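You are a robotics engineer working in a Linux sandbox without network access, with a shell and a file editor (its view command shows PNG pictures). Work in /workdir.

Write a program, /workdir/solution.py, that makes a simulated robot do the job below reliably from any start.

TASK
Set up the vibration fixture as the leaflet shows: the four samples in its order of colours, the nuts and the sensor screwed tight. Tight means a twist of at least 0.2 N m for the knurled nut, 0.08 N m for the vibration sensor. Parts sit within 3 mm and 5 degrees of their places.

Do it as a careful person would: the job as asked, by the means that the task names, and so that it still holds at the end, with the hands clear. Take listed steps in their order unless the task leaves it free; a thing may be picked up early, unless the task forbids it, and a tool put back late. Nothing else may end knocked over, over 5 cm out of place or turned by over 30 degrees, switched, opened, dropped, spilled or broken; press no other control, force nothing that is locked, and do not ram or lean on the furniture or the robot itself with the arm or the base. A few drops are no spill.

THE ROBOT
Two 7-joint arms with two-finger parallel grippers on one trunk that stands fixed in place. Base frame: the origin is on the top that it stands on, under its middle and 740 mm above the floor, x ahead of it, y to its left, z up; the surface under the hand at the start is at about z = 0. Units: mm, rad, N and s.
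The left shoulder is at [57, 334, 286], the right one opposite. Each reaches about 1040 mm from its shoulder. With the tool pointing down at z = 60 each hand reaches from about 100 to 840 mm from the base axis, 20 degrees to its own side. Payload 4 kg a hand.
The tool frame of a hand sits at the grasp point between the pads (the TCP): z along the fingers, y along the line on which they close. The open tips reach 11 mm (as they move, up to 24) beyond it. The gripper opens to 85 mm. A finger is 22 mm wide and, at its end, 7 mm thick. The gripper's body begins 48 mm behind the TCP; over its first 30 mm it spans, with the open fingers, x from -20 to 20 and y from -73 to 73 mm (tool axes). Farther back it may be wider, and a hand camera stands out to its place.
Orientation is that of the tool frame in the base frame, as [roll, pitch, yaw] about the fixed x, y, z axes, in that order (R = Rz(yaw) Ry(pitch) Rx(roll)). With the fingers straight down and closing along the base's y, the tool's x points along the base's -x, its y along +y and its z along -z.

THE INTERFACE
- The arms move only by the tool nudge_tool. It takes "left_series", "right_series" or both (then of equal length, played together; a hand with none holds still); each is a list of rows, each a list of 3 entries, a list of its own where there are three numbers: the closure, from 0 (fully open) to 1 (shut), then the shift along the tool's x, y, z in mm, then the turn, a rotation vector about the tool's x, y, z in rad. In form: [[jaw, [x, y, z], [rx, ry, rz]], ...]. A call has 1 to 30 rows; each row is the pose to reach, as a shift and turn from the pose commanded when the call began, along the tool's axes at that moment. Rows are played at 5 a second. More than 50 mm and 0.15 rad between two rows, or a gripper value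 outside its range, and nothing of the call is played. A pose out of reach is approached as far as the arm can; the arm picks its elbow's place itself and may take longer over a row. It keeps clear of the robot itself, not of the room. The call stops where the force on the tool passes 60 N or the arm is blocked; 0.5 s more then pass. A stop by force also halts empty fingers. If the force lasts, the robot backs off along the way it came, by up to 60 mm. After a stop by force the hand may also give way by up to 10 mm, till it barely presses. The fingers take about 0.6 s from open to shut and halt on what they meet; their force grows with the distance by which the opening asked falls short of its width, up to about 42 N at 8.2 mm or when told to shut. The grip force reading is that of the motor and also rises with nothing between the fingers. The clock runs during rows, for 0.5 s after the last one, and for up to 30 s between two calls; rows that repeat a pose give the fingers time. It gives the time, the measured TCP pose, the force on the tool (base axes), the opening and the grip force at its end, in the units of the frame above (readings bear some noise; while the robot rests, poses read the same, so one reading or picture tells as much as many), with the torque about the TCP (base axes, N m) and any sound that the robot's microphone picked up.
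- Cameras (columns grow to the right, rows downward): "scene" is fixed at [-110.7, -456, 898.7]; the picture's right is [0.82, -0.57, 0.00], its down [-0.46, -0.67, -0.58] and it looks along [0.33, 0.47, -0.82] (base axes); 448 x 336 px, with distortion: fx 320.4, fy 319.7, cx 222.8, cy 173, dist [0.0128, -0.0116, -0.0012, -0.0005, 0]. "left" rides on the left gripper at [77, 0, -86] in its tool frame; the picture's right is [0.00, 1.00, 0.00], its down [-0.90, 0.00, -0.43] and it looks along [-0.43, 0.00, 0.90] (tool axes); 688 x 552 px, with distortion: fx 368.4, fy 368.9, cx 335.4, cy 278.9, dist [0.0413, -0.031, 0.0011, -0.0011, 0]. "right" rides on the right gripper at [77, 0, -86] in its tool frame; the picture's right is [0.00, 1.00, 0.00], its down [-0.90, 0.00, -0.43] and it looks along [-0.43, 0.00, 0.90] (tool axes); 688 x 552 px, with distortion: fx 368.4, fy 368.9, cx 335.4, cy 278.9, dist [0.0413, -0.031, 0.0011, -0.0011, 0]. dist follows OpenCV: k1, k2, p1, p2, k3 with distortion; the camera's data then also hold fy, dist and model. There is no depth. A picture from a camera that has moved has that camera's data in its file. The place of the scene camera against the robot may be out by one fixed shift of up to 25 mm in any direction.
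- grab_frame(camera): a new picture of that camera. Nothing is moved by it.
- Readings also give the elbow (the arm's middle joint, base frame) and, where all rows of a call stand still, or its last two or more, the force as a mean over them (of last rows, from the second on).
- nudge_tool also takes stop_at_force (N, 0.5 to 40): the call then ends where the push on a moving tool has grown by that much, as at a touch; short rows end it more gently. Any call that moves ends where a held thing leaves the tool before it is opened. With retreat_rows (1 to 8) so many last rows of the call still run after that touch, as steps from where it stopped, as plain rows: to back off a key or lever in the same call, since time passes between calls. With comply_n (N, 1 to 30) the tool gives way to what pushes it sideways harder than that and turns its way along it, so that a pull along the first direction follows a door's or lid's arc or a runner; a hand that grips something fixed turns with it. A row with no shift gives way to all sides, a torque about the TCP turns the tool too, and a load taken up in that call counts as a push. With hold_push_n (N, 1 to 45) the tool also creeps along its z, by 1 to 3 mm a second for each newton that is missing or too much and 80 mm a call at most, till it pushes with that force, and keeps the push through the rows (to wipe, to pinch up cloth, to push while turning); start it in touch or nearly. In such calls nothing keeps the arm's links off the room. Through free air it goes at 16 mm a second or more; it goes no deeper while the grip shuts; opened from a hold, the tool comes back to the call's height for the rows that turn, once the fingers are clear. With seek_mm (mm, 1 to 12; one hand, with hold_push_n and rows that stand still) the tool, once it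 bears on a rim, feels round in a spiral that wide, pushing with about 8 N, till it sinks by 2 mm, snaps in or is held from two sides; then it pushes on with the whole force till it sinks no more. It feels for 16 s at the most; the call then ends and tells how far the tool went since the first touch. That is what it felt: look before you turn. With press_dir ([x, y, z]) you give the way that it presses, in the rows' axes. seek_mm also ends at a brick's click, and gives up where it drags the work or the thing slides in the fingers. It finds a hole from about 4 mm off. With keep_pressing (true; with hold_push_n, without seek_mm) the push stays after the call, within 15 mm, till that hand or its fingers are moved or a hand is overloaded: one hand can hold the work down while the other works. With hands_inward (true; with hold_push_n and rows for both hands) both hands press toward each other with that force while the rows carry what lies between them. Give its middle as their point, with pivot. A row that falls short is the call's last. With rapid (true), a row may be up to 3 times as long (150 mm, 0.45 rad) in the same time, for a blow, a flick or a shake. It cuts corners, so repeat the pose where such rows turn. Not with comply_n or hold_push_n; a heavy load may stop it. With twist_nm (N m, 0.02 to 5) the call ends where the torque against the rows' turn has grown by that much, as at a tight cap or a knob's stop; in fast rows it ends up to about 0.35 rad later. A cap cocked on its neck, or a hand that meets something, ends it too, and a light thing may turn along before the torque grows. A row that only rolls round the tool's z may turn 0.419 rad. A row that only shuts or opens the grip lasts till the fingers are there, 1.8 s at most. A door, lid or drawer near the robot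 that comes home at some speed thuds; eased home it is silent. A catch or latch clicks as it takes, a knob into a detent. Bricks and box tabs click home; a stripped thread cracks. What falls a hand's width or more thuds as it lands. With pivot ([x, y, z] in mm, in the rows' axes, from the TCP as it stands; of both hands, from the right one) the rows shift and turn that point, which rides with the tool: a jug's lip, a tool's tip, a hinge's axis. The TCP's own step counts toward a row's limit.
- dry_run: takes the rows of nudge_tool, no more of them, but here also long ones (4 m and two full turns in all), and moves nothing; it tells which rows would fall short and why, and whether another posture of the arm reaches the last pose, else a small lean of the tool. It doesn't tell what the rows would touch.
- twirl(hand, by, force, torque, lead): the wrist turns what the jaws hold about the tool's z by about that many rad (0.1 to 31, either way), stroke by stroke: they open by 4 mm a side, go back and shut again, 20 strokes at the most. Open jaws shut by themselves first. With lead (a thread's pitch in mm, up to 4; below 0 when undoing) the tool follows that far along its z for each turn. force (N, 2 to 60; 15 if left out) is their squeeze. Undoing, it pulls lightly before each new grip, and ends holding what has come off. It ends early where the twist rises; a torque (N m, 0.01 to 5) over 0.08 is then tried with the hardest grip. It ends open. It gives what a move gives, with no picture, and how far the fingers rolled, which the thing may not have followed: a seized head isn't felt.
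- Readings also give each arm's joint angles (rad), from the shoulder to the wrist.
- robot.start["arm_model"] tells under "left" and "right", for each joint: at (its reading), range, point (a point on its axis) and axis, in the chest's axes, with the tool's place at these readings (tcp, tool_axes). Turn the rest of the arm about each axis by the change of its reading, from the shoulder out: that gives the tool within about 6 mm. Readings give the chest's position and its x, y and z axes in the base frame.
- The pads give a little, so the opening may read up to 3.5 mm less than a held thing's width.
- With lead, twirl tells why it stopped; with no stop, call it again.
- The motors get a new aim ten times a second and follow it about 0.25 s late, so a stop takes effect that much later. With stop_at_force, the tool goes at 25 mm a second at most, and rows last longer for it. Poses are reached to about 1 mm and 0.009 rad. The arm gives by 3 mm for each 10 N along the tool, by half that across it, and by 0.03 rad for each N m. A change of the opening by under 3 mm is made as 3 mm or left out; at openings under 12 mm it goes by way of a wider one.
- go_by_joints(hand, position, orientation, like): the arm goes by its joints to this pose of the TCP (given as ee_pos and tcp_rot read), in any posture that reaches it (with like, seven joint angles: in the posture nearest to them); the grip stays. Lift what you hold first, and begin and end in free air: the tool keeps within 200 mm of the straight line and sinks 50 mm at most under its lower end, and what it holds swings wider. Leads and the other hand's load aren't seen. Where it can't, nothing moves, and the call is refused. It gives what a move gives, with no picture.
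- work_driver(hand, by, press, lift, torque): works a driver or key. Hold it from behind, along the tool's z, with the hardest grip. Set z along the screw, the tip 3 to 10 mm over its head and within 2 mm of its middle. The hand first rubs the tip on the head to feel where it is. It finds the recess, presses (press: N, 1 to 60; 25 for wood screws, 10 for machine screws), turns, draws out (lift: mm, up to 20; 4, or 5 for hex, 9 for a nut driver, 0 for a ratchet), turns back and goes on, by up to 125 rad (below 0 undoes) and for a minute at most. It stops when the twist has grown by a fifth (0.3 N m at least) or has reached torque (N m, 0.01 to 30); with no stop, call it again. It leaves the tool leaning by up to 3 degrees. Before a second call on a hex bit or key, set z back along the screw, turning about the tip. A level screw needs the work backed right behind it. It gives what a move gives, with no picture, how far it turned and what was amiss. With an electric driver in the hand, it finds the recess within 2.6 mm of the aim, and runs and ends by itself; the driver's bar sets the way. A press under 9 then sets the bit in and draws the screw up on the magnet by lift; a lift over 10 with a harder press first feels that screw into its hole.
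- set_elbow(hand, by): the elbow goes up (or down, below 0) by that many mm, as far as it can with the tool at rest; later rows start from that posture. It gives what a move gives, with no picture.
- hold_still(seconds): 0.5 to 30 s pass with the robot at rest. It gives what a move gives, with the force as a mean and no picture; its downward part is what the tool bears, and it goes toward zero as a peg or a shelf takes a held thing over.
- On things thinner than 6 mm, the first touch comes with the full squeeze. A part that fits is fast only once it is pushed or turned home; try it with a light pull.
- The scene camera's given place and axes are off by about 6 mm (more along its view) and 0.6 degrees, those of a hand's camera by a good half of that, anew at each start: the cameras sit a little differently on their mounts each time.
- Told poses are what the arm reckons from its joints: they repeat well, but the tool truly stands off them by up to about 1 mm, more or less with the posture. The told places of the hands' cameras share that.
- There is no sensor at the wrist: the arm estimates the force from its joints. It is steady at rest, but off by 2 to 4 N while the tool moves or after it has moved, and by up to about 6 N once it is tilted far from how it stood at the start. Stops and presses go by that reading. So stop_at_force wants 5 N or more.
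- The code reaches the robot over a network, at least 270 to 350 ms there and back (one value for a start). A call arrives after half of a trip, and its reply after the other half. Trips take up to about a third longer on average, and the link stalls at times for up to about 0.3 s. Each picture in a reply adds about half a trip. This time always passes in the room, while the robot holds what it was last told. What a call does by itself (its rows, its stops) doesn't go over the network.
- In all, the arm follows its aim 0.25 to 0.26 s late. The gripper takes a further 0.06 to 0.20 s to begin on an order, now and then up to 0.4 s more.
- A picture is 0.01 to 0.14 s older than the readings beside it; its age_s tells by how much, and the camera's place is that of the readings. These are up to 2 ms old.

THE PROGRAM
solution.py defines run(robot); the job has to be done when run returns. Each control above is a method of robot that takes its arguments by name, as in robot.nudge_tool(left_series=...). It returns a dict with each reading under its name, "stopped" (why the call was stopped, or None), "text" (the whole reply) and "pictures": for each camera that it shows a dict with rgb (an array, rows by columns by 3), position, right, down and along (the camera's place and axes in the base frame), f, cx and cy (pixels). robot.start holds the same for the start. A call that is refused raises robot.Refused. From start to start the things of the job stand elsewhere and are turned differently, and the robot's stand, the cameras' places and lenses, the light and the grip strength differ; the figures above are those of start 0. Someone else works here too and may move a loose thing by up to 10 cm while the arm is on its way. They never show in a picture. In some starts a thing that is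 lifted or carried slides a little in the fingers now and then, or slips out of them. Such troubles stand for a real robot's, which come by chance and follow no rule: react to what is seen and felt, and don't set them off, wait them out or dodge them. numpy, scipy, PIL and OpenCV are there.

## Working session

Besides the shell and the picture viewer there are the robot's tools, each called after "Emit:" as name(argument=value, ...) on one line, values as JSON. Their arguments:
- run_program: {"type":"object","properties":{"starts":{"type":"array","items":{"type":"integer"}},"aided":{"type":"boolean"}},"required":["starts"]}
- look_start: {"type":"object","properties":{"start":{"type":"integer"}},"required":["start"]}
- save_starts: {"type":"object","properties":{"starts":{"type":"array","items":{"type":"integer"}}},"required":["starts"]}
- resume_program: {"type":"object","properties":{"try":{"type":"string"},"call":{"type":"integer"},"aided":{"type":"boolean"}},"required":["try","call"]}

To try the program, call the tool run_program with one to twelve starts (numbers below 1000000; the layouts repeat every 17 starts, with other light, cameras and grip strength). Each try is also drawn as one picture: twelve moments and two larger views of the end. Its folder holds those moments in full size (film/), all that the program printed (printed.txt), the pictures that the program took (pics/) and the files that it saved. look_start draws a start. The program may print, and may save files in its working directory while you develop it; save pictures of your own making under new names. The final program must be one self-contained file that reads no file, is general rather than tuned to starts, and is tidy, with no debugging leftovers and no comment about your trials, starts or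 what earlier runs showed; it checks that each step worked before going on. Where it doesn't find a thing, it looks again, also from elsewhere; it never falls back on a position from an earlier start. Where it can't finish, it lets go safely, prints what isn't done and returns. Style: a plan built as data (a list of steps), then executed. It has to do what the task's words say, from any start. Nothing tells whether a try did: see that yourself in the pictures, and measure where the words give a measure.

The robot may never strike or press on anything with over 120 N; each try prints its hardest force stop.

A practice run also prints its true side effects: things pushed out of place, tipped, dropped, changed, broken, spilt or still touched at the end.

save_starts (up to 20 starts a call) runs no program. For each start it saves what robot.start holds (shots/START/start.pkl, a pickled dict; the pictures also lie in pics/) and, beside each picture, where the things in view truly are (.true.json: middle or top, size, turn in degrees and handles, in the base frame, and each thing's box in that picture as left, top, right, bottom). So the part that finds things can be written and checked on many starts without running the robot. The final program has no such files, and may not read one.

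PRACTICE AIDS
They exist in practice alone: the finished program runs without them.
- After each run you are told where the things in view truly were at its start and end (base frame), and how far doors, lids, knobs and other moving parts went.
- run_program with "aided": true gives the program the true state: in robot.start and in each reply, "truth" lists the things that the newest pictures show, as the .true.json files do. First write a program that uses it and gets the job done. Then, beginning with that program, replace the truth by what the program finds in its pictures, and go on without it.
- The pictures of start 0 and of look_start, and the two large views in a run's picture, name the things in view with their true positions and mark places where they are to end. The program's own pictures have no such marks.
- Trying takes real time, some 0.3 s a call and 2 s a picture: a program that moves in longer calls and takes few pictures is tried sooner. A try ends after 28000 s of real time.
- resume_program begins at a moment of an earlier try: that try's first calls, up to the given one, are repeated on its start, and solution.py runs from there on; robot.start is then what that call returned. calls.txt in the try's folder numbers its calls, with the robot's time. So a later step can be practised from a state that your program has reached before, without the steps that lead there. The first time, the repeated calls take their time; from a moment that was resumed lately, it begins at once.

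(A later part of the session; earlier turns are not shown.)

```bash
cd /workdir && ls && ls dev dev/src && wc -l dev/src/*.py && cat dev/build.sh && cat dev/src/a_geometry.py dev/src/b_body.py
```

```text
dev
pics
runs
shots
solution.py
start0
dev:
base.py
build.sh
cal0.pkl
cal0.py
ed.py
ev_plan.py
ev_plate.py
ev_spot.py
g0.py
hooks.py
lefts.png
lib.py
m1.png
m2.png
m3.png
mont.py
resume.py
scenes.png
sf.py
sf2.py
src
src_013b
src_016
t.py
t2.py
t3.py
t4.py
tab.py
tl.py
x_rare.py
x_steps.py
x_survey.py

dev/src:
a_geometry.py
b_body.py
c_shapes.py
d_vision.py
e_arm.py
f_parts.py
g_cell.py
h_handling.py
i_job.py
   179 dev/src/a_geometry.py
   121 dev/src/b_body.py
   157 dev/src/c_shapes.py
   332 dev/src/d_vision.py
   262 dev/src/e_arm.py
   158 dev/src/f_parts.py
   254 dev/src/g_cell.py
   279 dev/src/h_handling.py
   314 dev/src/i_job.py
  2056 total
#!/bin/bash
# usage: build.sh [extra files]
cd /workdir; cat dev/src/*.py "$@" > solution.py; python3 -c "import ast;ast.parse(open('solution.py').read())" && wc -l solution.py
"""Sets up the vibration fixture as its leaflet shows.

The hand cameras are calibrated on the hole pattern of the base plate, the parts are found by
fitting their shapes to the pictures, and the job is a list of steps (see `plan`) that are
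carried out and checked one by one. Units: mm, rad, N. Poses are 4 x 4 matrices.
"""
import itertools
from collections import namedtuple
from contextlib import suppress
from dataclasses import dataclass, field
from functools import cached_property, partial

import cv2
import numpy as np
from numpy.linalg import inv, norm
from scipy.optimize import least_squares
from scipy.spatial import ConvexHull
from scipy.spatial.transform import Rotation

PI = np.pi
RANDOM = np.random.default_rng(0)


class Trouble(Exception):
    """Something did not work out; the step that met it may be tried again."""


class NoWay(Trouble):
    """An arm can't get to a pose."""


# ---------------------------------------------------------------------------------------------
# Geometry
# ---------------------------------------------------------------------------------------------

def frame(position=(0, 0, 0), turn=(0, 0, 0)):
    """Pose, or stack of poses, from a position and a rotation vector."""
    position, turn = np.broadcast_arrays(np.asarray(position, float), np.asarray(turn, float))
    pose = np.tile(np.eye(4), position.shape[:-1] + (1, 1))
    pose[..., :3, :3] = Rotation.from_rotvec(np.array(turn)).as_matrix()
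    pose[..., :3, 3] = position
    return pose


def shift(x=0, y=0, z=0):
    return frame((x, y, z))


def about(x=0, y=0, z=0):
    return frame(turn=(x, y, z))


def apply(pose, points):
    """Points (n, 3) carried by a pose or by each of a stack of poses."""
    return np.asarray(points) @ np.swapaxes(pose[..., :3, :3], -1, -2) + pose[..., None, :3, 3]


def origin(pose):
    return pose[..., :3, 3]


def turn_of(pose):
    return Rotation.from_matrix(pose[..., :3, :3]).as_rotvec()


def heading(pose):
    return np.arctan2(pose[1, 0], pose[0, 0])


def wrap(angle):
    return (angle + PI) % (2 * PI) - PI


def gap(first, second):
    """Distance and angle between two poses."""
    between = inv(first) @ second
    return norm(origin(between)), norm(turn_of(between))


def moved_to(pose, position):
    return shift(*(position - origin(pose))) @ pose


def mean_pose(poses):
    return frame(origin(poses).mean(0), Rotation.from_matrix(poses[:, :3, :3]).mean().as_rotvec())


def round_about(count, axis=(0, 0, 1)):
    return frame(turn=np.arange(count)[:, None] * 2 * PI / count * np.array(axis))


def pointing_down(yaw=0, pitch=0, roll=0):
    """Tool orientation. At yaw 0 the camera is on the robot's side and looks ahead;
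    a positive pitch swings the fingers away from the camera's side."""
    return about(z=yaw) @ about(y=-pitch) @ about(x=roll) @ about(y=PI)


def station(tool, near_yaw=0.0):
    """A tool pose as x, y, z, the turn about the vertical and two components of the lean from it."""
    axis = np.cross(tool[:3, 2], (0, 0, 1))
    lean = axis / max(norm(axis), 1e-9) * np.arccos(np.clip(-tool[2, 2], -1, 1))
    yaw = heading(frame(turn=-lean) @ tool @ about(y=PI))
    return np.r_[origin(tool), near_yaw + wrap(yaw - near_yaw), lean[:2]]


def through(stations, step=30.0, turn_step=0.12):
    """Evenly spaced tool poses from the first station (left out) through the others."""
    points = []
    for start, end in zip(stations, stations[1:]):
        way = end - start
        count = int(np.ceil(max(norm(way[:3]) / step, (abs(way[3]) + norm(way[4:])) / turn_step, 1e-6)))
        points += [start + way * row / count for row in range(1, count + 1)]
    points = np.array(points)
    return (frame(points[:, :3], np.c_[points[:, 4:], np.zeros(len(points))])
            @ frame(turn=points[:, 3:4] * (0, 0, 1)) @ about(y=PI))


def glide(start, *goals, step=30.0):
    """Tool poses along straight lines from the start through the goals."""
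    stations = [station(start)]
    for goal in goals:
        stations.append(station(goal, stations[-1][3]))
    return through(stations, step)


Box = namedtuple("Box", "pose half radius", defaults=(0.0,))
Box.__doc__ = "An obstacle: a box with these half sizes, grown all round by a radius."


def box(low, high, radius=0.0):
    low, high = np.array(low, float), np.array(high, float)
    return Box(frame((low + high) / 2), (high - low) / 2, radius)


def rod(start, end, radius):
    start, end = np.array(start, float), np.array(end, float)
    turn = Rotation.align_vectors([end - start], [(0, 0, 1)])[0].as_rotvec()
    return Box(frame((start + end) / 2, turn), np.array((0, 0, norm(end - start) / 2)), radius)


def placed(pose, boxes):
    return [Box(pose @ one.pose, one.half, one.radius) for one in boxes]


def clearance(centres, radii, boxes, enough=60.0):
    """Least distance, up to `enough`, from each set of balls (..., n, 3) to the boxes."""
    sets = centres.reshape(-1, *centres.shape[-2:])
    least = np.full(len(sets), enough)
    columns = np.ascontiguousarray(sets.transpose(2, 0, 1), np.float32)
    low, high = (columns - radii).min(2).T, (columns + radii).max(2).T
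    for one in boxes:
        axes, middle = one.pose[:3, :3], origin(one.pose)
        reach = np.abs(axes) @ one.half + one.radius + least[:, None]
        near = ((low < middle + reach) & (high > middle - reach)).all(1)
        if near.any():
            local = np.tensordot(axes.T.astype(np.float32), columns[:, near], 1)
            out = np.abs(local - (middle @ axes)[:, None, None]) - one.half[:, None, None]
            distance = np.sqrt((np.maximum(out, 0) ** 2).sum(0)) + np.minimum(out.max(0), 0)
            least[near] = np.minimum(least[near], (distance - radii).min(1) - one.radius)
    return least.reshape(centres.shape[:-2])


def hidden(eye, points, boxes, margin=0.0):
    """Which of the points have a box between them and the eye, or lie in one."""
    found = np.zeros(len(points), bool)
    rays = np.ascontiguousarray((points - eye).T)
    directions = rays / (np.sqrt((rays ** 2).sum(0)) + 1e-9)
    for one in boxes:
        half, towards = one.half + one.radius + margin, origin(one.pose) - eye
        slack = towards @ towards - half @ half
        near = np.flatnonzero(towards @ directions > (np.sqrt(slack) if slack > 0 else -np.inf))
        if len(near):
            middle, way = towards @ one.pose[:3, :3], one.pose[:3, :3].T @ rays[:, near] + 1e-9
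            low, high = (middle - half)[:, None] / way, (middle + half)[:, None] / way
            enter, leave = np.minimum(low, high).max(0), np.maximum(low, high).min(0)
            found[near] |= (enter < leave) & (enter < 1) & (leave > 0)
    return found


# ---------------------------------------------------------------------------------------------
# The robot's body
# ---------------------------------------------------------------------------------------------

SIDE = {"left": 1, "right": -1}
UPPER_ARM, FOREARM, WRIST_TO_TCP = 421.0, 314.0, 310.0
JOINT_LIMIT = np.array((3.054, 2.199, 3.054, 2.531, 3.054, 2.042, 3.054))
SWIVELS = np.radians(np.arange(-75, 76, 15))
FULL_OPENING = 85.0
CAMERA_AT = np.array((77.0, 0.0, -86.0))

MAST = [Box(shift(z=10), np.array((0, 0, 15.0)), 48), box((-85, -15, 92), (70, 15, 106), 14),
        rod((6, 0, 100), (-158, 0, 718), 22), rod((-150, 0, 790), (-90, 0, 810), 70)]


def shoulder(side):
    return np.array((60.0, 330.0 * SIDE[side], 286.0))


def column(side):
    """The fixed foot of an arm, and the shoulder that turns on it."""
    x, y, z = shoulder(side)
    return [rod((x, y, 0), (x, y, z), 47), box((x - 62, y - 30, 0), (x, y + 30, 120)),
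            rod((x, y, z - 45), (x, y, z), 62)]


def tip_reach(opening):
    """How far the finger tips stand out beyond the TCP."""
    return np.sqrt(57.15 ** 2 - (opening / 2 - 4.9) ** 2) - 32.6


def finger_boxes(opening):
    """The gripper as the hand camera sees it, in the tool frame."""
    tip, inner = tip_reach(opening), opening / 2
    one = [box((-11.7, inner - 0.3, tip - 38), (11.7, inner + 8, tip - 1.5)),
           box((-9, inner + 5, tip - 40), (9, inner + 15, tip - 8)),
           box((-14, inner + 2, tip - 58), (14, inner + 26, tip - 38)),
           box((-20, max(inner - 2, 1.5), -80), (20, inner + 24, tip - 50)),
           box((-14, inner + 16, -90), (14, 78, tip - 48))]
    return one + placed(about(z=PI), one) + [box((-38, -42, -140), (38, 42, -74))]


def hand_balls(opening):
    """Centres and radii of balls that fill the hand up to the wrist, in the tool frame."""
    tip, inner = tip_reach(opening), opening / 2
    half = [(x, inner + 3.5, tip - back, 3.5) for x in (-7.5, -2.5, 2.5, 7.5) for back in (3.5, 9, 17, 26, 35)]
    half += [(x, inner + 8, tip - back, 5) for x in (-3, 3) for back in (16, 24, 32)]
    half += [(0, inner + 13, tip - 47, 13), (0, inner + 17, tip - 62, 16), (0, 55, -72, 19), (0, 25, -68, 20),
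             (55, 22, -155, 25)]
    balls = half + [(x, -y, z, radius) for x, y, z, radius in half]
    balls += [(82, 0, -98, 22), (58, 0, -115, 20), (0, 0, -WRIST_TO_TCP, 52)]
    balls += [(0, 0, z, 40) for z in (-105, -140, -180, -220, -265)]
    balls = np.array(balls, float)
    return balls[:, :3], balls[:, 3]


def euler_zyz(turns, sign):
    """The angles of three joints (roll, bend, roll) for these rotations, with the bend's sign given."""
    return (np.arctan2(sign * turns[..., 1, 2], sign * turns[..., 0, 2]),
            sign * np.arccos(np.clip(turns[..., 2, 2], -1, 1)),
            np.arctan2(sign * turns[..., 2, 1], -sign * turns[..., 2, 0]))


def postures(side, tools):
    """Joint angles (n, swivels, 7) and elbows for n tool poses, with the elbow up; and the wrists."""
    wrist = origin(tools) - WRIST_TO_TCP * tools[:, :3, 2]
    reach = wrist - shoulder(side)
    length = norm(reach, axis=1, keepdims=True)
    along = reach / length
    length = np.clip(length, UPPER_ARM - FOREARM + 1, UPPER_ARM + FOREARM - 1)
    across = np.cross(along, (0, 0, 1.0))
    across /= norm(across, axis=1, keepdims=True) + 1e-9
    foot = (UPPER_ARM ** 2 - FOREARM ** 2 + length ** 2) / (2 * length)
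    out = np.cos(SWIVELS)[:, None] * np.cross(across, along)[:, None] + np.sin(SWIVELS)[:, None] * across[:, None]
    upper = ((foot * along)[:, None] + np.sqrt(UPPER_ARM ** 2 - foot ** 2)[:, None] * out) / UPPER_ARM
    lower = ((length * along)[:, None] - UPPER_ARM * upper) / FOREARM
    hinge = np.cross(upper, lower)
    hinge /= norm(hinge, axis=-1, keepdims=True)
    upper_axes = np.stack((np.cross(hinge, upper), hinge, upper), -1)
    lower_axes = np.stack((np.cross(hinge, lower), hinge, lower), -1)
    in_wrist = np.swapaxes(lower_axes, -1, -2) @ (tools[:, None, :3, :3] * (-1, -1, 1))
    ahead, aside = (upper[..., :2] * along[:, None, :2]).sum(-1), (upper * across[:, None]).sum(-1)
    first = euler_zyz(upper_axes, np.where(ahead > -0.5 * np.abs(aside), 1, -1))
    last = euler_zyz(in_wrist, np.where(in_wrist[..., 0, 2] > -0.6 * np.abs(in_wrist[..., 1, 2]), 1, -1))
    bend = np.arccos(np.clip((upper * lower).sum(-1), -1, 1))
    sign = SIDE[side]
    joints = np.stack((*first, bend, *last), -1) * (-sign, 1, sign, 1, sign, 1, sign)
    return joints, shoulder(side) + UPPER_ARM * upper, wrist


def rated_postures(side, tools, robot, room):
    """The strain of each posture for each tool pose (inf if it can't be taken), and the postures.
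    The arm picks its elbow's place with no regard to the room, so all likely places must clear it."""
    joints, elbow, wrist = postures(side, tools)
    share = np.linspace(0, 1, 6)[:, None]
    upper = shoulder(side) + share[1:] * (elbow - shoulder(side))[..., None, :]
    lower = elbow[..., None, :] + share[1:] * (wrist[:, None] - elbow)[..., None, :]
    links = np.concatenate((upper, lower), -2)
    free = np.minimum(clearance(links, 48.0, robot), clearance(links[:, 2:-2:2], 60.0, room).min(1, keepdims=True))
    spare = (JOINT_LIMIT - np.abs(joints)) / (1, 1, 1, 0.3, 1, 0.6, 2.0)
    lean = joints[:, len(SWIVELS) // 2, 1:2]
    bearing = np.abs(np.arctan2(*(wrist - shoulder(side)).T[1::-1]))[:, None]
    shortfalls = (8 * (np.maximum(0.6 - spare, 0) ** 2).sum(-1), 0.6 * SWIVELS ** 2, (1 - free / 60) ** 2,
                  6 * (0.4 - joints[..., 5]).clip(0, 0.4), 6 * (0.7 - joints[..., 3]).clip(0),
                  10 * (0.25 - lean).clip(0), 3 * (bearing - 1.7).clip(0))
    barred = ((spare.min(-1) < 0.08) | (free < 0) | (joints[..., 3] < 0.3) | (elbow[..., 2] < 380)
              | (lean < -0.1) | (bearing > 2.85))
    return np.where(barred, np.inf, sum(shortfalls)), joints


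def strain_along(strain, joints, first_roll):
    """The least strain with which the arm follows a way without its last joint passing its stop.
    Each pose that it can't take counts 1000; the last one counts much, as the arm is to work there."""
    neighbours = np.abs(SWIVELS - SWIVELS[:, None]) < 0.3
    total, roll = np.zeros(len(SWIVELS)), np.full(len(SWIVELS), first_roll)
    for cost, next_roll in zip(np.where(np.isinf(strain), 1000, strain), joints[..., 6]):
        total = cost + np.where(neighbours & (np.abs(next_roll[:, None] - roll) < 4.5), total, np.inf).min(1)
        roll = next_roll
    return (total + 12 * (cost - cost.min()).clip(max=10)).min()
```

```bash
cd /workdir && cat dev/src/c_shapes.py dev/src/d_vision.py
```

```text
# ---------------------------------------------------------------------------------------------
# The shapes of the things
# ---------------------------------------------------------------------------------------------

class Solid:
    """A convex piece of a thing, and the material that it looks like (None if that can't be relied on)."""

    def __init__(self, points, look):
        self.points, self.look = np.array(points, float), look
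        self.hull = ConvexHull(self.points)
        self.planes = np.unique(self.hull.equations.round(6), axis=0)

    def depth(self, points):
        return -(points @ self.planes[:, :3].T + self.planes[:, 3]).max(1)

    def hides(self, eye, points):
        start = self.planes[:, :3] @ eye + self.planes[:, 3] + 0.1
        rate = (points - eye) @ self.planes[:, :3].T + 1e-12
        crossing = -start / rate
        enter = np.where(rate < 0, crossing, 0).max(1)
        return enter < np.where(rate > 0, crossing, 1).min(1).clip(max=1)

    def coloured(self, pose, eye):
        """The corners of the faces that show the material. Bright metal mirrors the table,
        save for the faces that mirror what is above."""
        points = apply(pose, self.points)
        if self.look != "steel":
            return points
        normals, ray = self.hull.equations[:, :3] @ pose[:3, :3].T, points.mean(0) - eye
        facing = normals @ ray
        return points[np.unique(self.hull.simplices[(facing < 0) & (ray[2] > 2 * facing * normals[:, 2])])]

    def edges(self, spacing, least):
        """Rows of: a point on an edge, the edge's direction, and the normals of its two faces."""
        rows = []
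        for face, (corners, neighbours) in enumerate(zip(self.hull.simplices, self.hull.neighbors)):
            for opposite, other in enumerate(neighbours):
                first, second = self.hull.equations[[face, other], :3]
                if other > face and first @ second < 0.9999:
                    start, end = self.points[np.delete(corners, opposite)]
                    count = max(least, int(norm(end - start) / spacing + RANDOM.random()))
                    rows += [np.r_[start + (end - start) * (k + 0.5) / count, (end - start) / norm(end - start),
                                   first, second] for k in range(count)]
        return np.array(rows)


def cuboid(low, high, look):
    return Solid(list(itertools.product(*zip(low, high))), look)


def bevelled(low, high, bevel, look):
    corners = np.array(list(itertools.product(*zip(low, high))))
    inward = bevel * np.sign(corners.mean(0) - corners)
    return Solid(np.vstack([corners + inward * others for others in 1 - np.eye(3)]), look)


def turned(profile, look, sides=32, at=np.eye(4)):
    """A round or many-sided piece about z, from pairs of corner radius and height."""
    angles = (np.arange(sides) + 0.5) * 2 * PI / sides
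    return Solid(apply(at, [(r * np.cos(a), r * np.sin(a), z) for r, z in profile for a in angles]), look)


class Shape:
    """A thing made of convex pieces. Holes are rims (x, y, z, radius, +1 on top or -1 below).
    Its edges are kept as points at this spacing, at least so many on each."""

    def __init__(self, solids, holes=(), spacing=2.5, least=0):
        self.solids = solids
        angles = np.arange(20) * PI / 10
        circle = np.c_[np.cos(angles), np.sin(angles), 0 * angles]
        self.rims = [((x, y, z) + radius * circle, np.array((0, 0, facing))) for x, y, z, radius, facing in holes]
        self.boxes = [box(solid.points.min(0), solid.points.max(0)) for solid in solids]
        self.corners = np.vstack([solid.points for solid in solids])
        self.radius = norm(self.corners, axis=1).max()
        edges = []
        for solid in solids:
            rows = solid.edges(spacing, least)
            for other in solids:
                if other is not solid:
                    rows = rows[other.depth(rows[:, :3]) < -0.05]
            edges.append(rows)
        for rim, facing in self.rims:
            edges.append(np.c_[rim, np.roll(circle, 5, 0), 0 * rim + facing, 0 * rim])
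        self.edges = np.vstack(edges)
        cells = (self.edges[:, :3] // 7).astype(int)
        self.skin = self.edges[np.unique(cells, axis=0, return_index=True)[1], :3]

    def outline(self, eye):
        """Points and directions of the edges that show from the eye, in the shape's own frame."""
        points, directions, first, second = np.hsplit(self.edges, 4)
        faces = [((eye - points) * normal).sum(1) > 0 for normal in (first, second)]
        shown = (faces[0] != faces[1]) | (faces[0] & ((first * second).sum(1) < 0.85))
        points, directions = points[shown], directions[shown]
        free = ~np.any([solid.hides(eye, points) for solid in self.solids], axis=0)
        return points[free], directions[free]


STUD_U, STUD_V, STUD_TOP = 32.0, 96.0, 54.0
VEES = (63.0, 21.0, -21.0, -63.0)
PLATE_TOP = 18.0
BLOCK_AT, SLOT_AT = (-86.0, 45.0), (-90.0, -50.0)
STUDS = [(u, v) for u in (STUD_U, -STUD_U) for v in (STUD_V, -STUD_V)]
PLATE_DOTS = np.array([(u, v, 0.0) for u in (0, -58) for v in range(-100, 101, 25)])
LENGTHWISE = about(y=PI / 2)


def plate_shape():
    """Its origin is on the top face between the studs; x points to the back, y to the left."""
    (block_u, block_v), (slot_u, slot_v) = BLOCK_AT, SLOT_AT
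    stud = ((4, 0), (4, STUD_TOP - 1.5), (3.2, STUD_TOP))
    return Shape([bevelled((-108, -122, -PLATE_TOP), (58, 122, 0), 2.0, "grey"),
                  cuboid((slot_u - 4.8, slot_v - 28.7, 0), (slot_u + 4.8, slot_v + 28.7, 15), "black")]
                 + [turned(stud, "grey", 16, shift(u, v)) for u, v in STUDS]
                 + [turned(((3, 0), (3, 12)), "grey", 16, shift(block_u, block_v + v)) for v in (-14, 14)],
                 [(u, v, 0, 1.7, 1) for u, v, _ in PLATE_DOTS])


def saddle_shape():
    marks = (108, *VEES, -108)
    solids = [cuboid((-108, -11, -10), (108, 11, 0), "black")]
    for high, low in zip(marks, marks[1:]):
        top = (low + 10 * (low > -108), high - 10 * (high < 108))
        solids.append(Solid([(x, y, z) for y in (-11, 11) for z, span in ((0, (low, high)), (10, top)) for x in span],
                            "black"))
    return Shape(solids, [(x, 0, 10 * up, 4.4, up) for x in (-STUD_V, STUD_V) for up in (1, -1)], 3.0)


def sample_shape(colour):
    return Shape([turned(((14.6, -13), (14.6, 13)), colour, 8, LENGTHWISE)]
                 + [turned(((9, 13 * end), (9, 44.3 * end)), "grey", at=LENGTHWISE) for end in (1, -1)]
                 + [turned(((7.9, 44.3 * end), (4.2, 56.5 * end)), colour, at=LENGTHWISE) for end in (1, -1)])


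PLATE, SADDLE = plate_shape(), saddle_shape()
BAR = Shape([cuboid((-108, -11, -6), (108, 11, 6), "gold")],
            [(x, 0, 6 * up, 4.4, up) for x in (-STUD_V, STUD_V) for up in (1, -1)], 3.0)
NUT = Shape([turned(((12.9, -2.6), (12.2, 7.5)), "steel"), turned(((7.5, -7.5), (7.5, -2.6)), None, 16)],
            [(0, 0, 7.5 * up, 4.0, up) for up in (1, -1)], 2.0)
BLOCK = Shape([cuboid((-23, -12, -10), (23, 12, 10), "blue"), turned(((2.5, 10), (2.5, 17)), None, 16)],
              [(x, 0, 10 * up, 3.3, up) for x in (-14, 14) for up in (1, -1)], 2.0)
BLOCK_STUD = Shape([turned(((2.5, 11), (2.5, 17)), None, 16)], spacing=0.4)
SENSOR = Shape([turned(((11, -13), (11, -4)), "steel", 6), turned(((9, -4), (9, 12.5)), "steel"),
                turned(((3, 12.5), (3, 19.5)), "gold", 16)], [(0, 0, -13, 3.0, -1)], 1.5)
TAG = Shape([cuboid((-25, -1.5, -22.5), (25, 1.5, 22.5), "yellow")], least=12)
LETTERING = Shape([cuboid((-18, -1.9, 7), (18, 1.9, 12), None)], spacing=1.0)
HOLDER = Shape([bevelled((-34, -18, -30.5), (34, 18, -22.5), 1.5, None),
                cuboid((-28.7, -4.8, -22.5), (28.7, 4.8, -7.5), None)])
TAG_IN_HOLDER = Shape([cuboid((-25, -1.5, -7.5), (25, 1.5, 22.5), "yellow"), *HOLDER.solids], least=6)

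# The leaflet's origin is the middle of its lower edge; x points away from the reader.
LEANING = about(y=PI / 6)
LEAFLET = Shape([Solid(apply(LEANING, list(itertools.product((0, 2), (-210, 210), (0, 306)))), "white")], spacing=8.0)
LEAFLET_STAND = placed(LEANING, [box((0, -210, 0), (4, 210, 306), 2)]) + [
    box((0, -210, 0), (195, 210, 3)), box((80, -210, 0), (190, 210, 130)), box((140, -210, 0), (170, 210, 240))]
PANEL_AT, PANEL_SCALE = (-102.0, 60.0), 0.42


# ---------------------------------------------------------------------------------------------
# Pictures
# ---------------------------------------------------------------------------------------------

# Ranges of lightness, warmth and greenness, each as the logarithm of a ratio to the table's.
MATERIALS = {
    "table": ((-0.5, -0.07, -0.04), (0.5, 0.07, 0.04)),
    "grey": ((-0.9, -0.5, -0.15), (3, -0.1, 0.06)),
    "steel": ((-1.0, -0.5, -0.15), (3, -0.08, 0.06)),
    "white": ((-0.15, -0.4, -0.15), (3, -0.08, 0.06)),
    "black": ((-5, -0.6, -0.2), (-0.6, -0.04, 0.1)),
    "red": ((-5, 0.4, -2), (3, 3, -0.25)),
    "blue": ((-1.6, -3, -0.4), (3, -0.55, 0.2)),
    "green": ((-5, -3, 0.25), (3, -0.2, 2)),
    "gold": ((-5, 0.25, 0.06), (3, 3, 0.36)),
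    "yellow": ((-5, 0.3, 0.2), (3, 3, 2)),
}


def told_camera(picture):
    return np.r_[np.c_[picture["right"], picture["down"], picture["along"], picture["position"]], [(0, 0, 0, 1)]]


class View:
    """A picture from a hand camera, with the place of the camera and of what blocks its sight."""

    def __init__(self, picture, arm, tool, opening, screens):
        self.rgb, self.arm, self.tool, self.told = picture["rgb"], arm, tool, told_camera(picture)
        self.focal = np.array((picture["f"], picture.get("fy", picture["f"])))
        self.centre = np.array((picture["cx"], picture["cy"]))
        self.distortion = np.array(picture.get("dist", np.zeros(5)), float)
        self.screens = placed(tool, finger_boxes(opening)) + screens
        self.tones = cv2.GaussianBlur(np.log(self.rgb.astype(np.float32) + 25), (0, 0), 0.7)

    @property
    def camera(self):
        return self.told @ self.arm.mount

    @property
    def eye(self):
        return origin(self.camera)

    def project(self, points, camera=None):
        camera = self.camera if camera is None else camera
        local = (points - origin(camera)) @ camera[:3, :3]
        depth = np.maximum(local[..., 2], 1e-3)
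        x, y = np.clip(local[..., 0] / depth, -1.3, 1.3), np.clip(local[..., 1] / depth, -1.3, 1.3)
        k1, k2, p1, p2, k3 = self.distortion
        r2 = x * x + y * y
        scale = 1 + r2 * (k1 + r2 * (k2 + r2 * k3))
        bent = (x * scale + 2 * p1 * x * y + p2 * (r2 + 2 * x * x), y * scale + p1 * (r2 + 2 * y * y) + 2 * p2 * x * y)
        return np.stack(bent, -1) * self.focal + self.centre

    def on_level(self, pixels, height):
        """Where the rays through these pixels meet a level plane."""
        matrix = np.r_[np.c_[np.diag(self.focal), self.centre], [(0, 0, 1)]]
        flat = cv2.undistortPoints(np.asarray(pixels, np.float32).reshape(-1, 1, 2), matrix, self.distortion)[:, 0]
        rays = np.c_[flat, np.ones(len(flat))] @ self.camera[:3, :3].T
        return self.eye + rays * ((height - self.eye[2]) / np.minimum(rays[:, 2:], -0.02))

    def shows(self, points, screens=(), border=3):
        pixels = self.project(points)
        inside = (pixels > border).all(1) & (pixels < np.array(self.rgb.shape[1::-1]) - 1 - border).all(1)
        inside[inside] = ~hidden(self.eye, points[inside], self.screens + list(screens), 0.3)
        return inside

    def sight(self, height, screens=()):
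        """A mask of the pixels in which the level at this height is not blocked."""
        rows, columns = self.rgb.shape[:2]
        grid = np.mgrid[1.5:columns:4, 1.5:rows:4].T
        points = self.on_level(grid.reshape(-1, 2), height)
        free = ~hidden(self.eye, points, self.screens + list(screens), 1.0)
        return cv2.resize(free.reshape(grid.shape[:2]).astype(np.float32), (columns, rows))

    def colours(self):
        """Lightness, warmth and greenness of each pixel, against those of the table near it."""
        tones = cv2.GaussianBlur(np.log(self.rgb.astype(np.float32) + 12), (0, 0), 1.0)
        colours = tones @ np.array(((1 / 3, 1, -0.5), (1 / 3, 0, 1), (1 / 3, -1, -0.5)), np.float32)
        if self.arm.table_colour is None:
            samples = colours[self.sight(0) > 0.9][::7]
            typical = samples[np.argsort(samples[:, 1])[int(0.75 * len(samples))]]
            for _ in range(4):
                typical = np.median(samples[(np.abs(samples - typical) < (0.5, 0.07, 0.04)).all(1)], axis=0)
            self.arm.table_colour = typical
        colours -= self.arm.table_colour
        table = cv2.inRange(colours, *MATERIALS["table"]) / np.float32(255)
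        overall = (table * colours[..., 0]).sum() / (table.sum() + 100)
        nearby = [cv2.blur(image, (61, 61)) for image in (table * colours[..., 0], table)]
        colours[..., 0] -= (nearby[0] + 0.05 * overall) / (nearby[1] + 0.05)
        return colours

    @cached_property
    def masks(self):
        colours = self.colours()
        return {look: np.packbits(cv2.inRange(colours, *span), axis=1) for look, span in MATERIALS.items()}

    def material(self, look):
        """An image that is 1 where the picture shows this material."""
        return np.unpackbits(self.masks[look], axis=1, count=self.rgb.shape[1]).astype(np.float32)


def read_at(image, pixels):
    """The image's values at an array (rows, columns, 2) of pixel positions."""
    return cv2.remap(image, pixels.astype(np.float32), None, cv2.INTER_LINEAR, borderMode=cv2.BORDER_REPLICATE)


def edge_profiles(view, shape, pose, axes, reach, screens):
    """For each edge point in view: the contrast along its normal, in half pixels, and the
    pixels by which a shift or turn of the thing about the axes moves it along that normal."""
    points, directions = shape.outline(apply(inv(pose), [view.eye])[0])
    points, directions = apply(pose, points), directions @ pose[:3, :3].T
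    shown = view.shows(points, screens)
    points, directions = points[shown], directions[shown]
    if not len(points):
        return np.zeros((0, 4 * reach + 1)), np.zeros((0, 6))
    pixels = view.project(points)
    tangent = view.project(points + 0.1 * directions) - pixels
    tangent /= norm(tangent, axis=1, keepdims=True) + 1e-9
    normal = tangent[:, ::-1] * (1, -1)
    steps = np.arange(-2 * reach - 1, 2 * reach + 2)[:, None] / 2
    line = pixels[:, None] + steps * normal[:, None]
    tones = sum(read_at(view.tones, line + side * tangent[:, None]) for side in (-1.2, 0, 1.2)) / 3
    change = tones[:, 2:] - tones[:, :-2]
    contrast = np.sqrt(change.mean(-1) ** 2 + 4 * change.var(-1))
    motions = [np.broadcast_to(axis, points.shape) for axis in axes.T]
    motions += [np.cross(axis, points - origin(pose)) for axis in axes.T]
    rates = [((view.project(points + 0.002 * motion) - pixels) * normal).sum(1) / 0.002 for motion in motions]
    return contrast, np.array(rates).T


def fit_edges(views, shape, pose, spread, axes=np.eye(3), screens=()):
    """Lays the shape's edges onto those in the pictures. The spread says how far the pose may be
    off, along and about the axes. Gives the pose and the share of edge points that found an edge,
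    with those counted apart that fix the pose along the first axis and along the second."""
    spread, total, support = np.array(spread, float), np.zeros(6), 0.0
    for reach in (14, 4, 3):
        found = [edge_profiles(view, shape, pose, axes, reach, screens) for view in views]
        contrast, rates = (np.vstack(part) for part in zip(*found))
        if len(rates) < 15:
            return pose, 0.0
        rates, strength = rates * spread, contrast / (contrast + 0.06)
        offsets = np.arange(-2 * reach, 2 * reach + 1) / 2
        step = best_guess(strength, rates, reach) if reach > 5 else np.zeros(6)
        left, middle, right = contrast[:, :-2], contrast[:, 1:-1], contrast[:, 2:]
        peaks = np.where((middle >= left) & (middle > right), strength[:, 1:-1], 0)
        places = offsets[1:-1] + 0.25 * (left - right) / np.minimum(left - 2 * middle + right, -1e-9)
        rows = np.arange(len(rates))
        for width in (1.5, 1.0, 0.7, 0.7):
            liking = peaks ** 2 * np.exp(-0.5 * ((places - (rates @ step)[:, None]) / width) ** 2)
            best = liking.argmax(1)
            weighted = rates.T * liking[rows, best]
            step = np.linalg.solve(weighted @ rates + np.eye(6), weighted @ places[rows, best].clip(-reach, reach) - total)
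        bearing = np.c_[np.ones(len(rates)), rates[:, :2] ** 2 + 1e-9]
        shares = (liking[rows, best] > 0.07) @ bearing / bearing.sum(0)
        support = (shares[0] + shares.min()) / 2
        total += step
        move = step * spread
        pose = moved_to(frame(turn=axes @ move[3:]) @ pose, origin(pose) + axes @ move[:3])
    return pose, support


def best_guess(strength, rates, reach):
    """The step, in units of the spread, that puts the most contrast under the edge points."""
    smooth = cv2.GaussianBlur(strength.astype(np.float32), (7, 1), 1.5) ** 2
    smooth = np.pad(smooth, ((0, 0), (1, 1)), constant_values=np.median(smooth))
    picked = RANDOM.permutation(len(rates))[:250]
    guesses = RANDOM.normal(0, 1, (2500, 6)) * RANDOM.choice((0.3, 1), (2500, 1))
    for scatter in (0.3, 0.15, 0.07, 0):
        columns = np.clip(np.rint(2 * (guesses @ rates[picked].T + reach)).astype(int) + 1, 0, smooth.shape[1] - 1)
        score = smooth[picked, columns].mean(1) * (1 - 0.004 * (guesses ** 2).sum(1))
        leaders = guesses[np.argsort(-score)[:30]]
        guesses = np.vstack((leaders, np.repeat(leaders, 30, 0) + RANDOM.normal(0, scatter, (900, 6))))
    return leaders[0]


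def silhouettes(view, shape, pose):
    """The material and the outline in the picture of each piece of the shape, the lowest first,
    and the outlines of the holes that show."""
    def drawn(points):
        return cv2.convexHull(view.project(points).astype(np.float32))[:, 0]

    solids = sorted(shape.solids, key=lambda solid: apply(pose, solid.points)[:, 2].max())
    pieces = [(solid.look, solid.coloured(pose, view.eye)) for solid in solids]
    eye = apply(inv(pose), [view.eye])[0]
    return ([(look, drawn(points)) for look, points in pieces if look and len(points)],
            [drawn(apply(pose, rim)) for rim, facing in shape.rims if (eye - rim[0]) @ facing > 0])


def cut_out(image, corner, scale, size):
    matrix = scale * np.c_[np.eye(2), -corner]
    return cv2.warpAffine(image, matrix, tuple(int(length) for length in size), flags=cv2.INTER_LINEAR)


def match(view, sight, shape, pose, slack, least_shown=0.75):
    """Slides the shape's silhouette over the picture by up to `slack` mm. Gives how well its
    materials fill it and end at its rim (1 at best), and the pose where they do so best."""
    pieces, holes = silhouettes(view, shape, pose)
    if not pieces:
        return 0.0, pose
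    corners = np.vstack([outline for _, outline in pieces])
    scale = min(1.0, 80 / np.ptp(corners, axis=0).max())
    hull = cv2.convexHull(corners)
    rim = max(2, round(scale * cv2.contourArea(hull) / (cv2.arcLength(hull, True) + 1)))
    corner = corners.min(0) - (rim + 2) / scale
    size = np.ceil(scale * np.ptp(corners, axis=0)).astype(int) + 2 * rim + 5
    looks = list({look for look, _ in pieces})
    labels = np.zeros(size[::-1], np.uint8)
    for label, outline in [(looks.index(look) + 1, outline) for look, outline in pieces] + [(0, one) for one in holes]:
        cv2.fillConvexPoly(labels, np.rint(16 * scale * (outline - corner)).astype(np.int32), label, shift=4)
    body = (labels > 0).astype(np.uint8)
    outside = 1 - cv2.dilate(body, np.ones((3, 3)))
    slide = int(scale * slack * view.focal[0] / norm(view.eye - origin(pose)))
    window = partial(cut_out, corner=corner - slide / scale, scale=scale, size=size + 2 * slide)
    free, gain, weights = window(sight), 0.0, np.zeros(labels.shape, np.float32)
    for index, look in enumerate(looks, 1):
        inside = (labels == index).astype(np.uint8)
        around = cv2.dilate(inside, cv2.getStructuringElement(cv2.MORPH_ELLIPSE, (2 * rim + 3,) * 2)) * outside
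        weight = 1 / np.sqrt(inside.sum() + 10)
        weights += weight * inside
        gain += weight * cv2.matchTemplate(window(view.material(look)) * free, np.float32(inside - 0.6 * around),
                                           cv2.TM_CCORR)
    score = gain / np.maximum(cv2.matchTemplate(free, weights, cv2.TM_CCORR), least_shown * weights.sum() + 1e-6)
    _, best, _, place = cv2.minMaxLoc(score)
    pixel = view.project(origin(pose))
    start, end = view.on_level([pixel, pixel + (np.array(place) - slide) / scale], origin(pose)[2])
    return best, shift(*(end - start)) @ pose


def patches(view, sight, look, height, size):
    """Points at this height where the picture shows the material over about this size."""
    pixels = size * view.focal[0] / (view.eye[2] - height)
    density = cv2.GaussianBlur(view.material(look) * sight, (0, 0), np.clip(pixels / 4, 1.5, 20))
    density += 1e-4 * RANDOM.random(density.shape, np.float32)
    peaks = (density > 0.4) & (density == cv2.dilate(density, np.ones((int(1.5 * pixels) | 1,) * 2)))
    return view.on_level(np.argwhere(peaks)[:, ::-1], height) if peaks.any() else np.zeros((0, 3))


def best_match(view, sight, shape, rest, point, turns, slack):
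    """The best match of a shape that lies in the pose `rest`, turned, near this point."""
    def tried(centre, yaws, slack):
        poses = [shift(*centre[:2]) @ about(z=yaw) @ rest for yaw in yaws]
        found = [(*match(view, sight, shape, pose, slack), yaw) for pose, yaw in zip(poses, yaws)]
        return max(found, key=lambda one: one[0])

    score, pose, yaw = tried(point, turns, slack)
    if score > 0.2:
        step = turns[1] - turns[0] if len(turns) > 1 else 0.0
        score, pose, yaw = tried(origin(pose), np.unique(yaw + step * np.arange(-3, 4) / 4), 0.3 * slack)
    return score, pose


def mark_shows(view, part, pose):
    """Whether the picture shows the part's mark at this pose (1) or that it is not there (-1); 0 if it is hidden."""
    contrast, _ = edge_profiles(view, part.mark, pose, np.eye(3), 1, placed(pose, part.shape.boxes[:1]))
    return np.log(np.percentile(contrast.max(1), 30) / 0.025 + 1e-6).clip(-1, 1) if len(contrast) > 30 else 0.0


def dark_dots(view):
    """The middles of the small dark spots in the picture."""
    grey = cv2.cvtColor(view.rgb, cv2.COLOR_RGB2GRAY).astype(np.float32)
    ground = cv2.morphologyEx(cv2.GaussianBlur(grey, (0, 0), 0.8), cv2.MORPH_CLOSE,
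                              cv2.getStructuringElement(cv2.MORPH_ELLIPSE, (17, 17)))
    darkness = 1 - grey / (ground + 1)
    stats = cv2.connectedComponentsWithStats(((darkness > 0.22) & (ground > 60)).astype(np.uint8))[2]
    middles = [(-99, -99)]
    for x, y, width, height, area in stats[1:]:
        if area > max(4, 0.5 * width * height) and max(width, height) < 16 and min(x, y) > 2:
            moments = cv2.moments(np.clip(darkness[y - 2:y + height + 2, x - 2:x + width + 2] - 0.1, 0, 1))
            middles.append((x - 2 + moments["m10"] / moments["m00"], y - 2 + moments["m01"] / moments["m00"]))
    return np.array(middles)


def plate_dots(view, plate, screens=()):
    """The plate's holes that the picture shows, in the plate's frame, and their pixels."""
    dots, points = dark_dots(view), apply(plate, PLATE_DOTS)
    offsets = dots - view.project(points)[:, None]
    shown = view.shows(points, screens, border=10)
    near = offsets[shown][norm(offsets[shown], axis=2) < 8 * view.focal[0] / norm(view.eye - origin(plate))]
    misses = [norm(offsets - common, axis=2) for common in near] or [norm(offsets, axis=2)]
    miss = min(misses, key=lambda one: one.min(1).clip(0, 3).sum())
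    paired = shown & (miss.min(1) < 3)
    return PLATE_DOTS[paired], dots[miss.argmin(1)[paired]]


def calibrate(sightings, plate):
    """From views of the plate's holes: how the camera sits on its mount, and the plate's pose."""
    spread = np.array((4, 4, 7, 0.01, 0.01, 0.01, 20, 20, 0.1, 0.002, 0.002, 0.1))

    def poses(values):
        values = values * spread
        return frame(values[:3], values[3:6]), plate @ frame(values[6:9], values[9:])

    def errors(values):
        mount, pose = poses(values)
        return np.concatenate([(view.project(apply(pose, points), view.told @ mount) - pixels).ravel() / 0.5
                               for view, points, pixels in sightings] + [values])

    solution = least_squares(errors, np.zeros(12), loss="soft_l1")
    return *poses(solution.x), 0.5 * np.median(np.abs(solution.fun[:-12]))


def leaflet_behind(view, plate):
    """The pose that best puts the leaflet's lower edge between paper and table, and how well it does."""
    along = np.linspace(-204, 204, 24)
    probes = [(3, y, 5) for y in along] + [(-9, y, 0) for y in along] + [(0, y, 0) for y in (-222, 222)]
    grid = np.mgrid[110:280:4, -100:260:7, -0.24:0.25:0.02].reshape(3, -1).T
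    poses = plate @ frame(np.c_[grid[:, :2], np.full(len(grid), -PLATE_TOP)], grid[:, 2:] * (0, 0, 1))
    columns, rows = np.rint(view.project(apply(poses, probes))).astype(int).T
    paper, table = (cv2.blur(view.material(look), (3, 3))[rows.clip(0, view.rgb.shape[0] - 1),
                                                           columns.clip(0, view.rgb.shape[1] - 1)].T
                    for look in ("white", "table"))
    score = 0.85 * (paper[:, :24] * table[:, 24:48]).mean(1) + 0.15 * table[:, 48:].mean(1)
    return poses[score.argmax()], score.max()


def colour_order(view, leaflet):
    """The samples' colours from left to right in the leaflet's view from above, or None if unclear."""
    up, left = np.mgrid[-25:25:0.5, -60:60:0.5]
    points = apply(leaflet @ LEANING, np.stack((0 * up, left + PANEL_AT[0], up + PANEL_AT[1]), -1).reshape(-1, 3))
    pixels = view.project(points).reshape(*up.shape, 2)
    shares = {look: read_at(view.material(look), pixels) for look in ("gold", "red", "blue", "green")}
    bars = shares.pop("gold")
    if bars.mean() < 0.06 or not view.shows(points[::20]).all():
        return None
    shares["white"] = 1 - sum(shares.values())
    up, left = up - np.average(up, weights=bars), left - np.average(left, weights=bars)
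    collars = [(np.abs(up) < 3.5) & (np.abs(left - PANEL_SCALE * vee) < 3) for vee in VEES]
    order = [max(shares, key=lambda look: shares[look][collar].mean()) for collar in collars]
    clear = all(shares[look][collar].mean() > 0.6 for look, collar in zip(order, collars))
    return order if clear and len(set(order)) == len(VEES) else None
```

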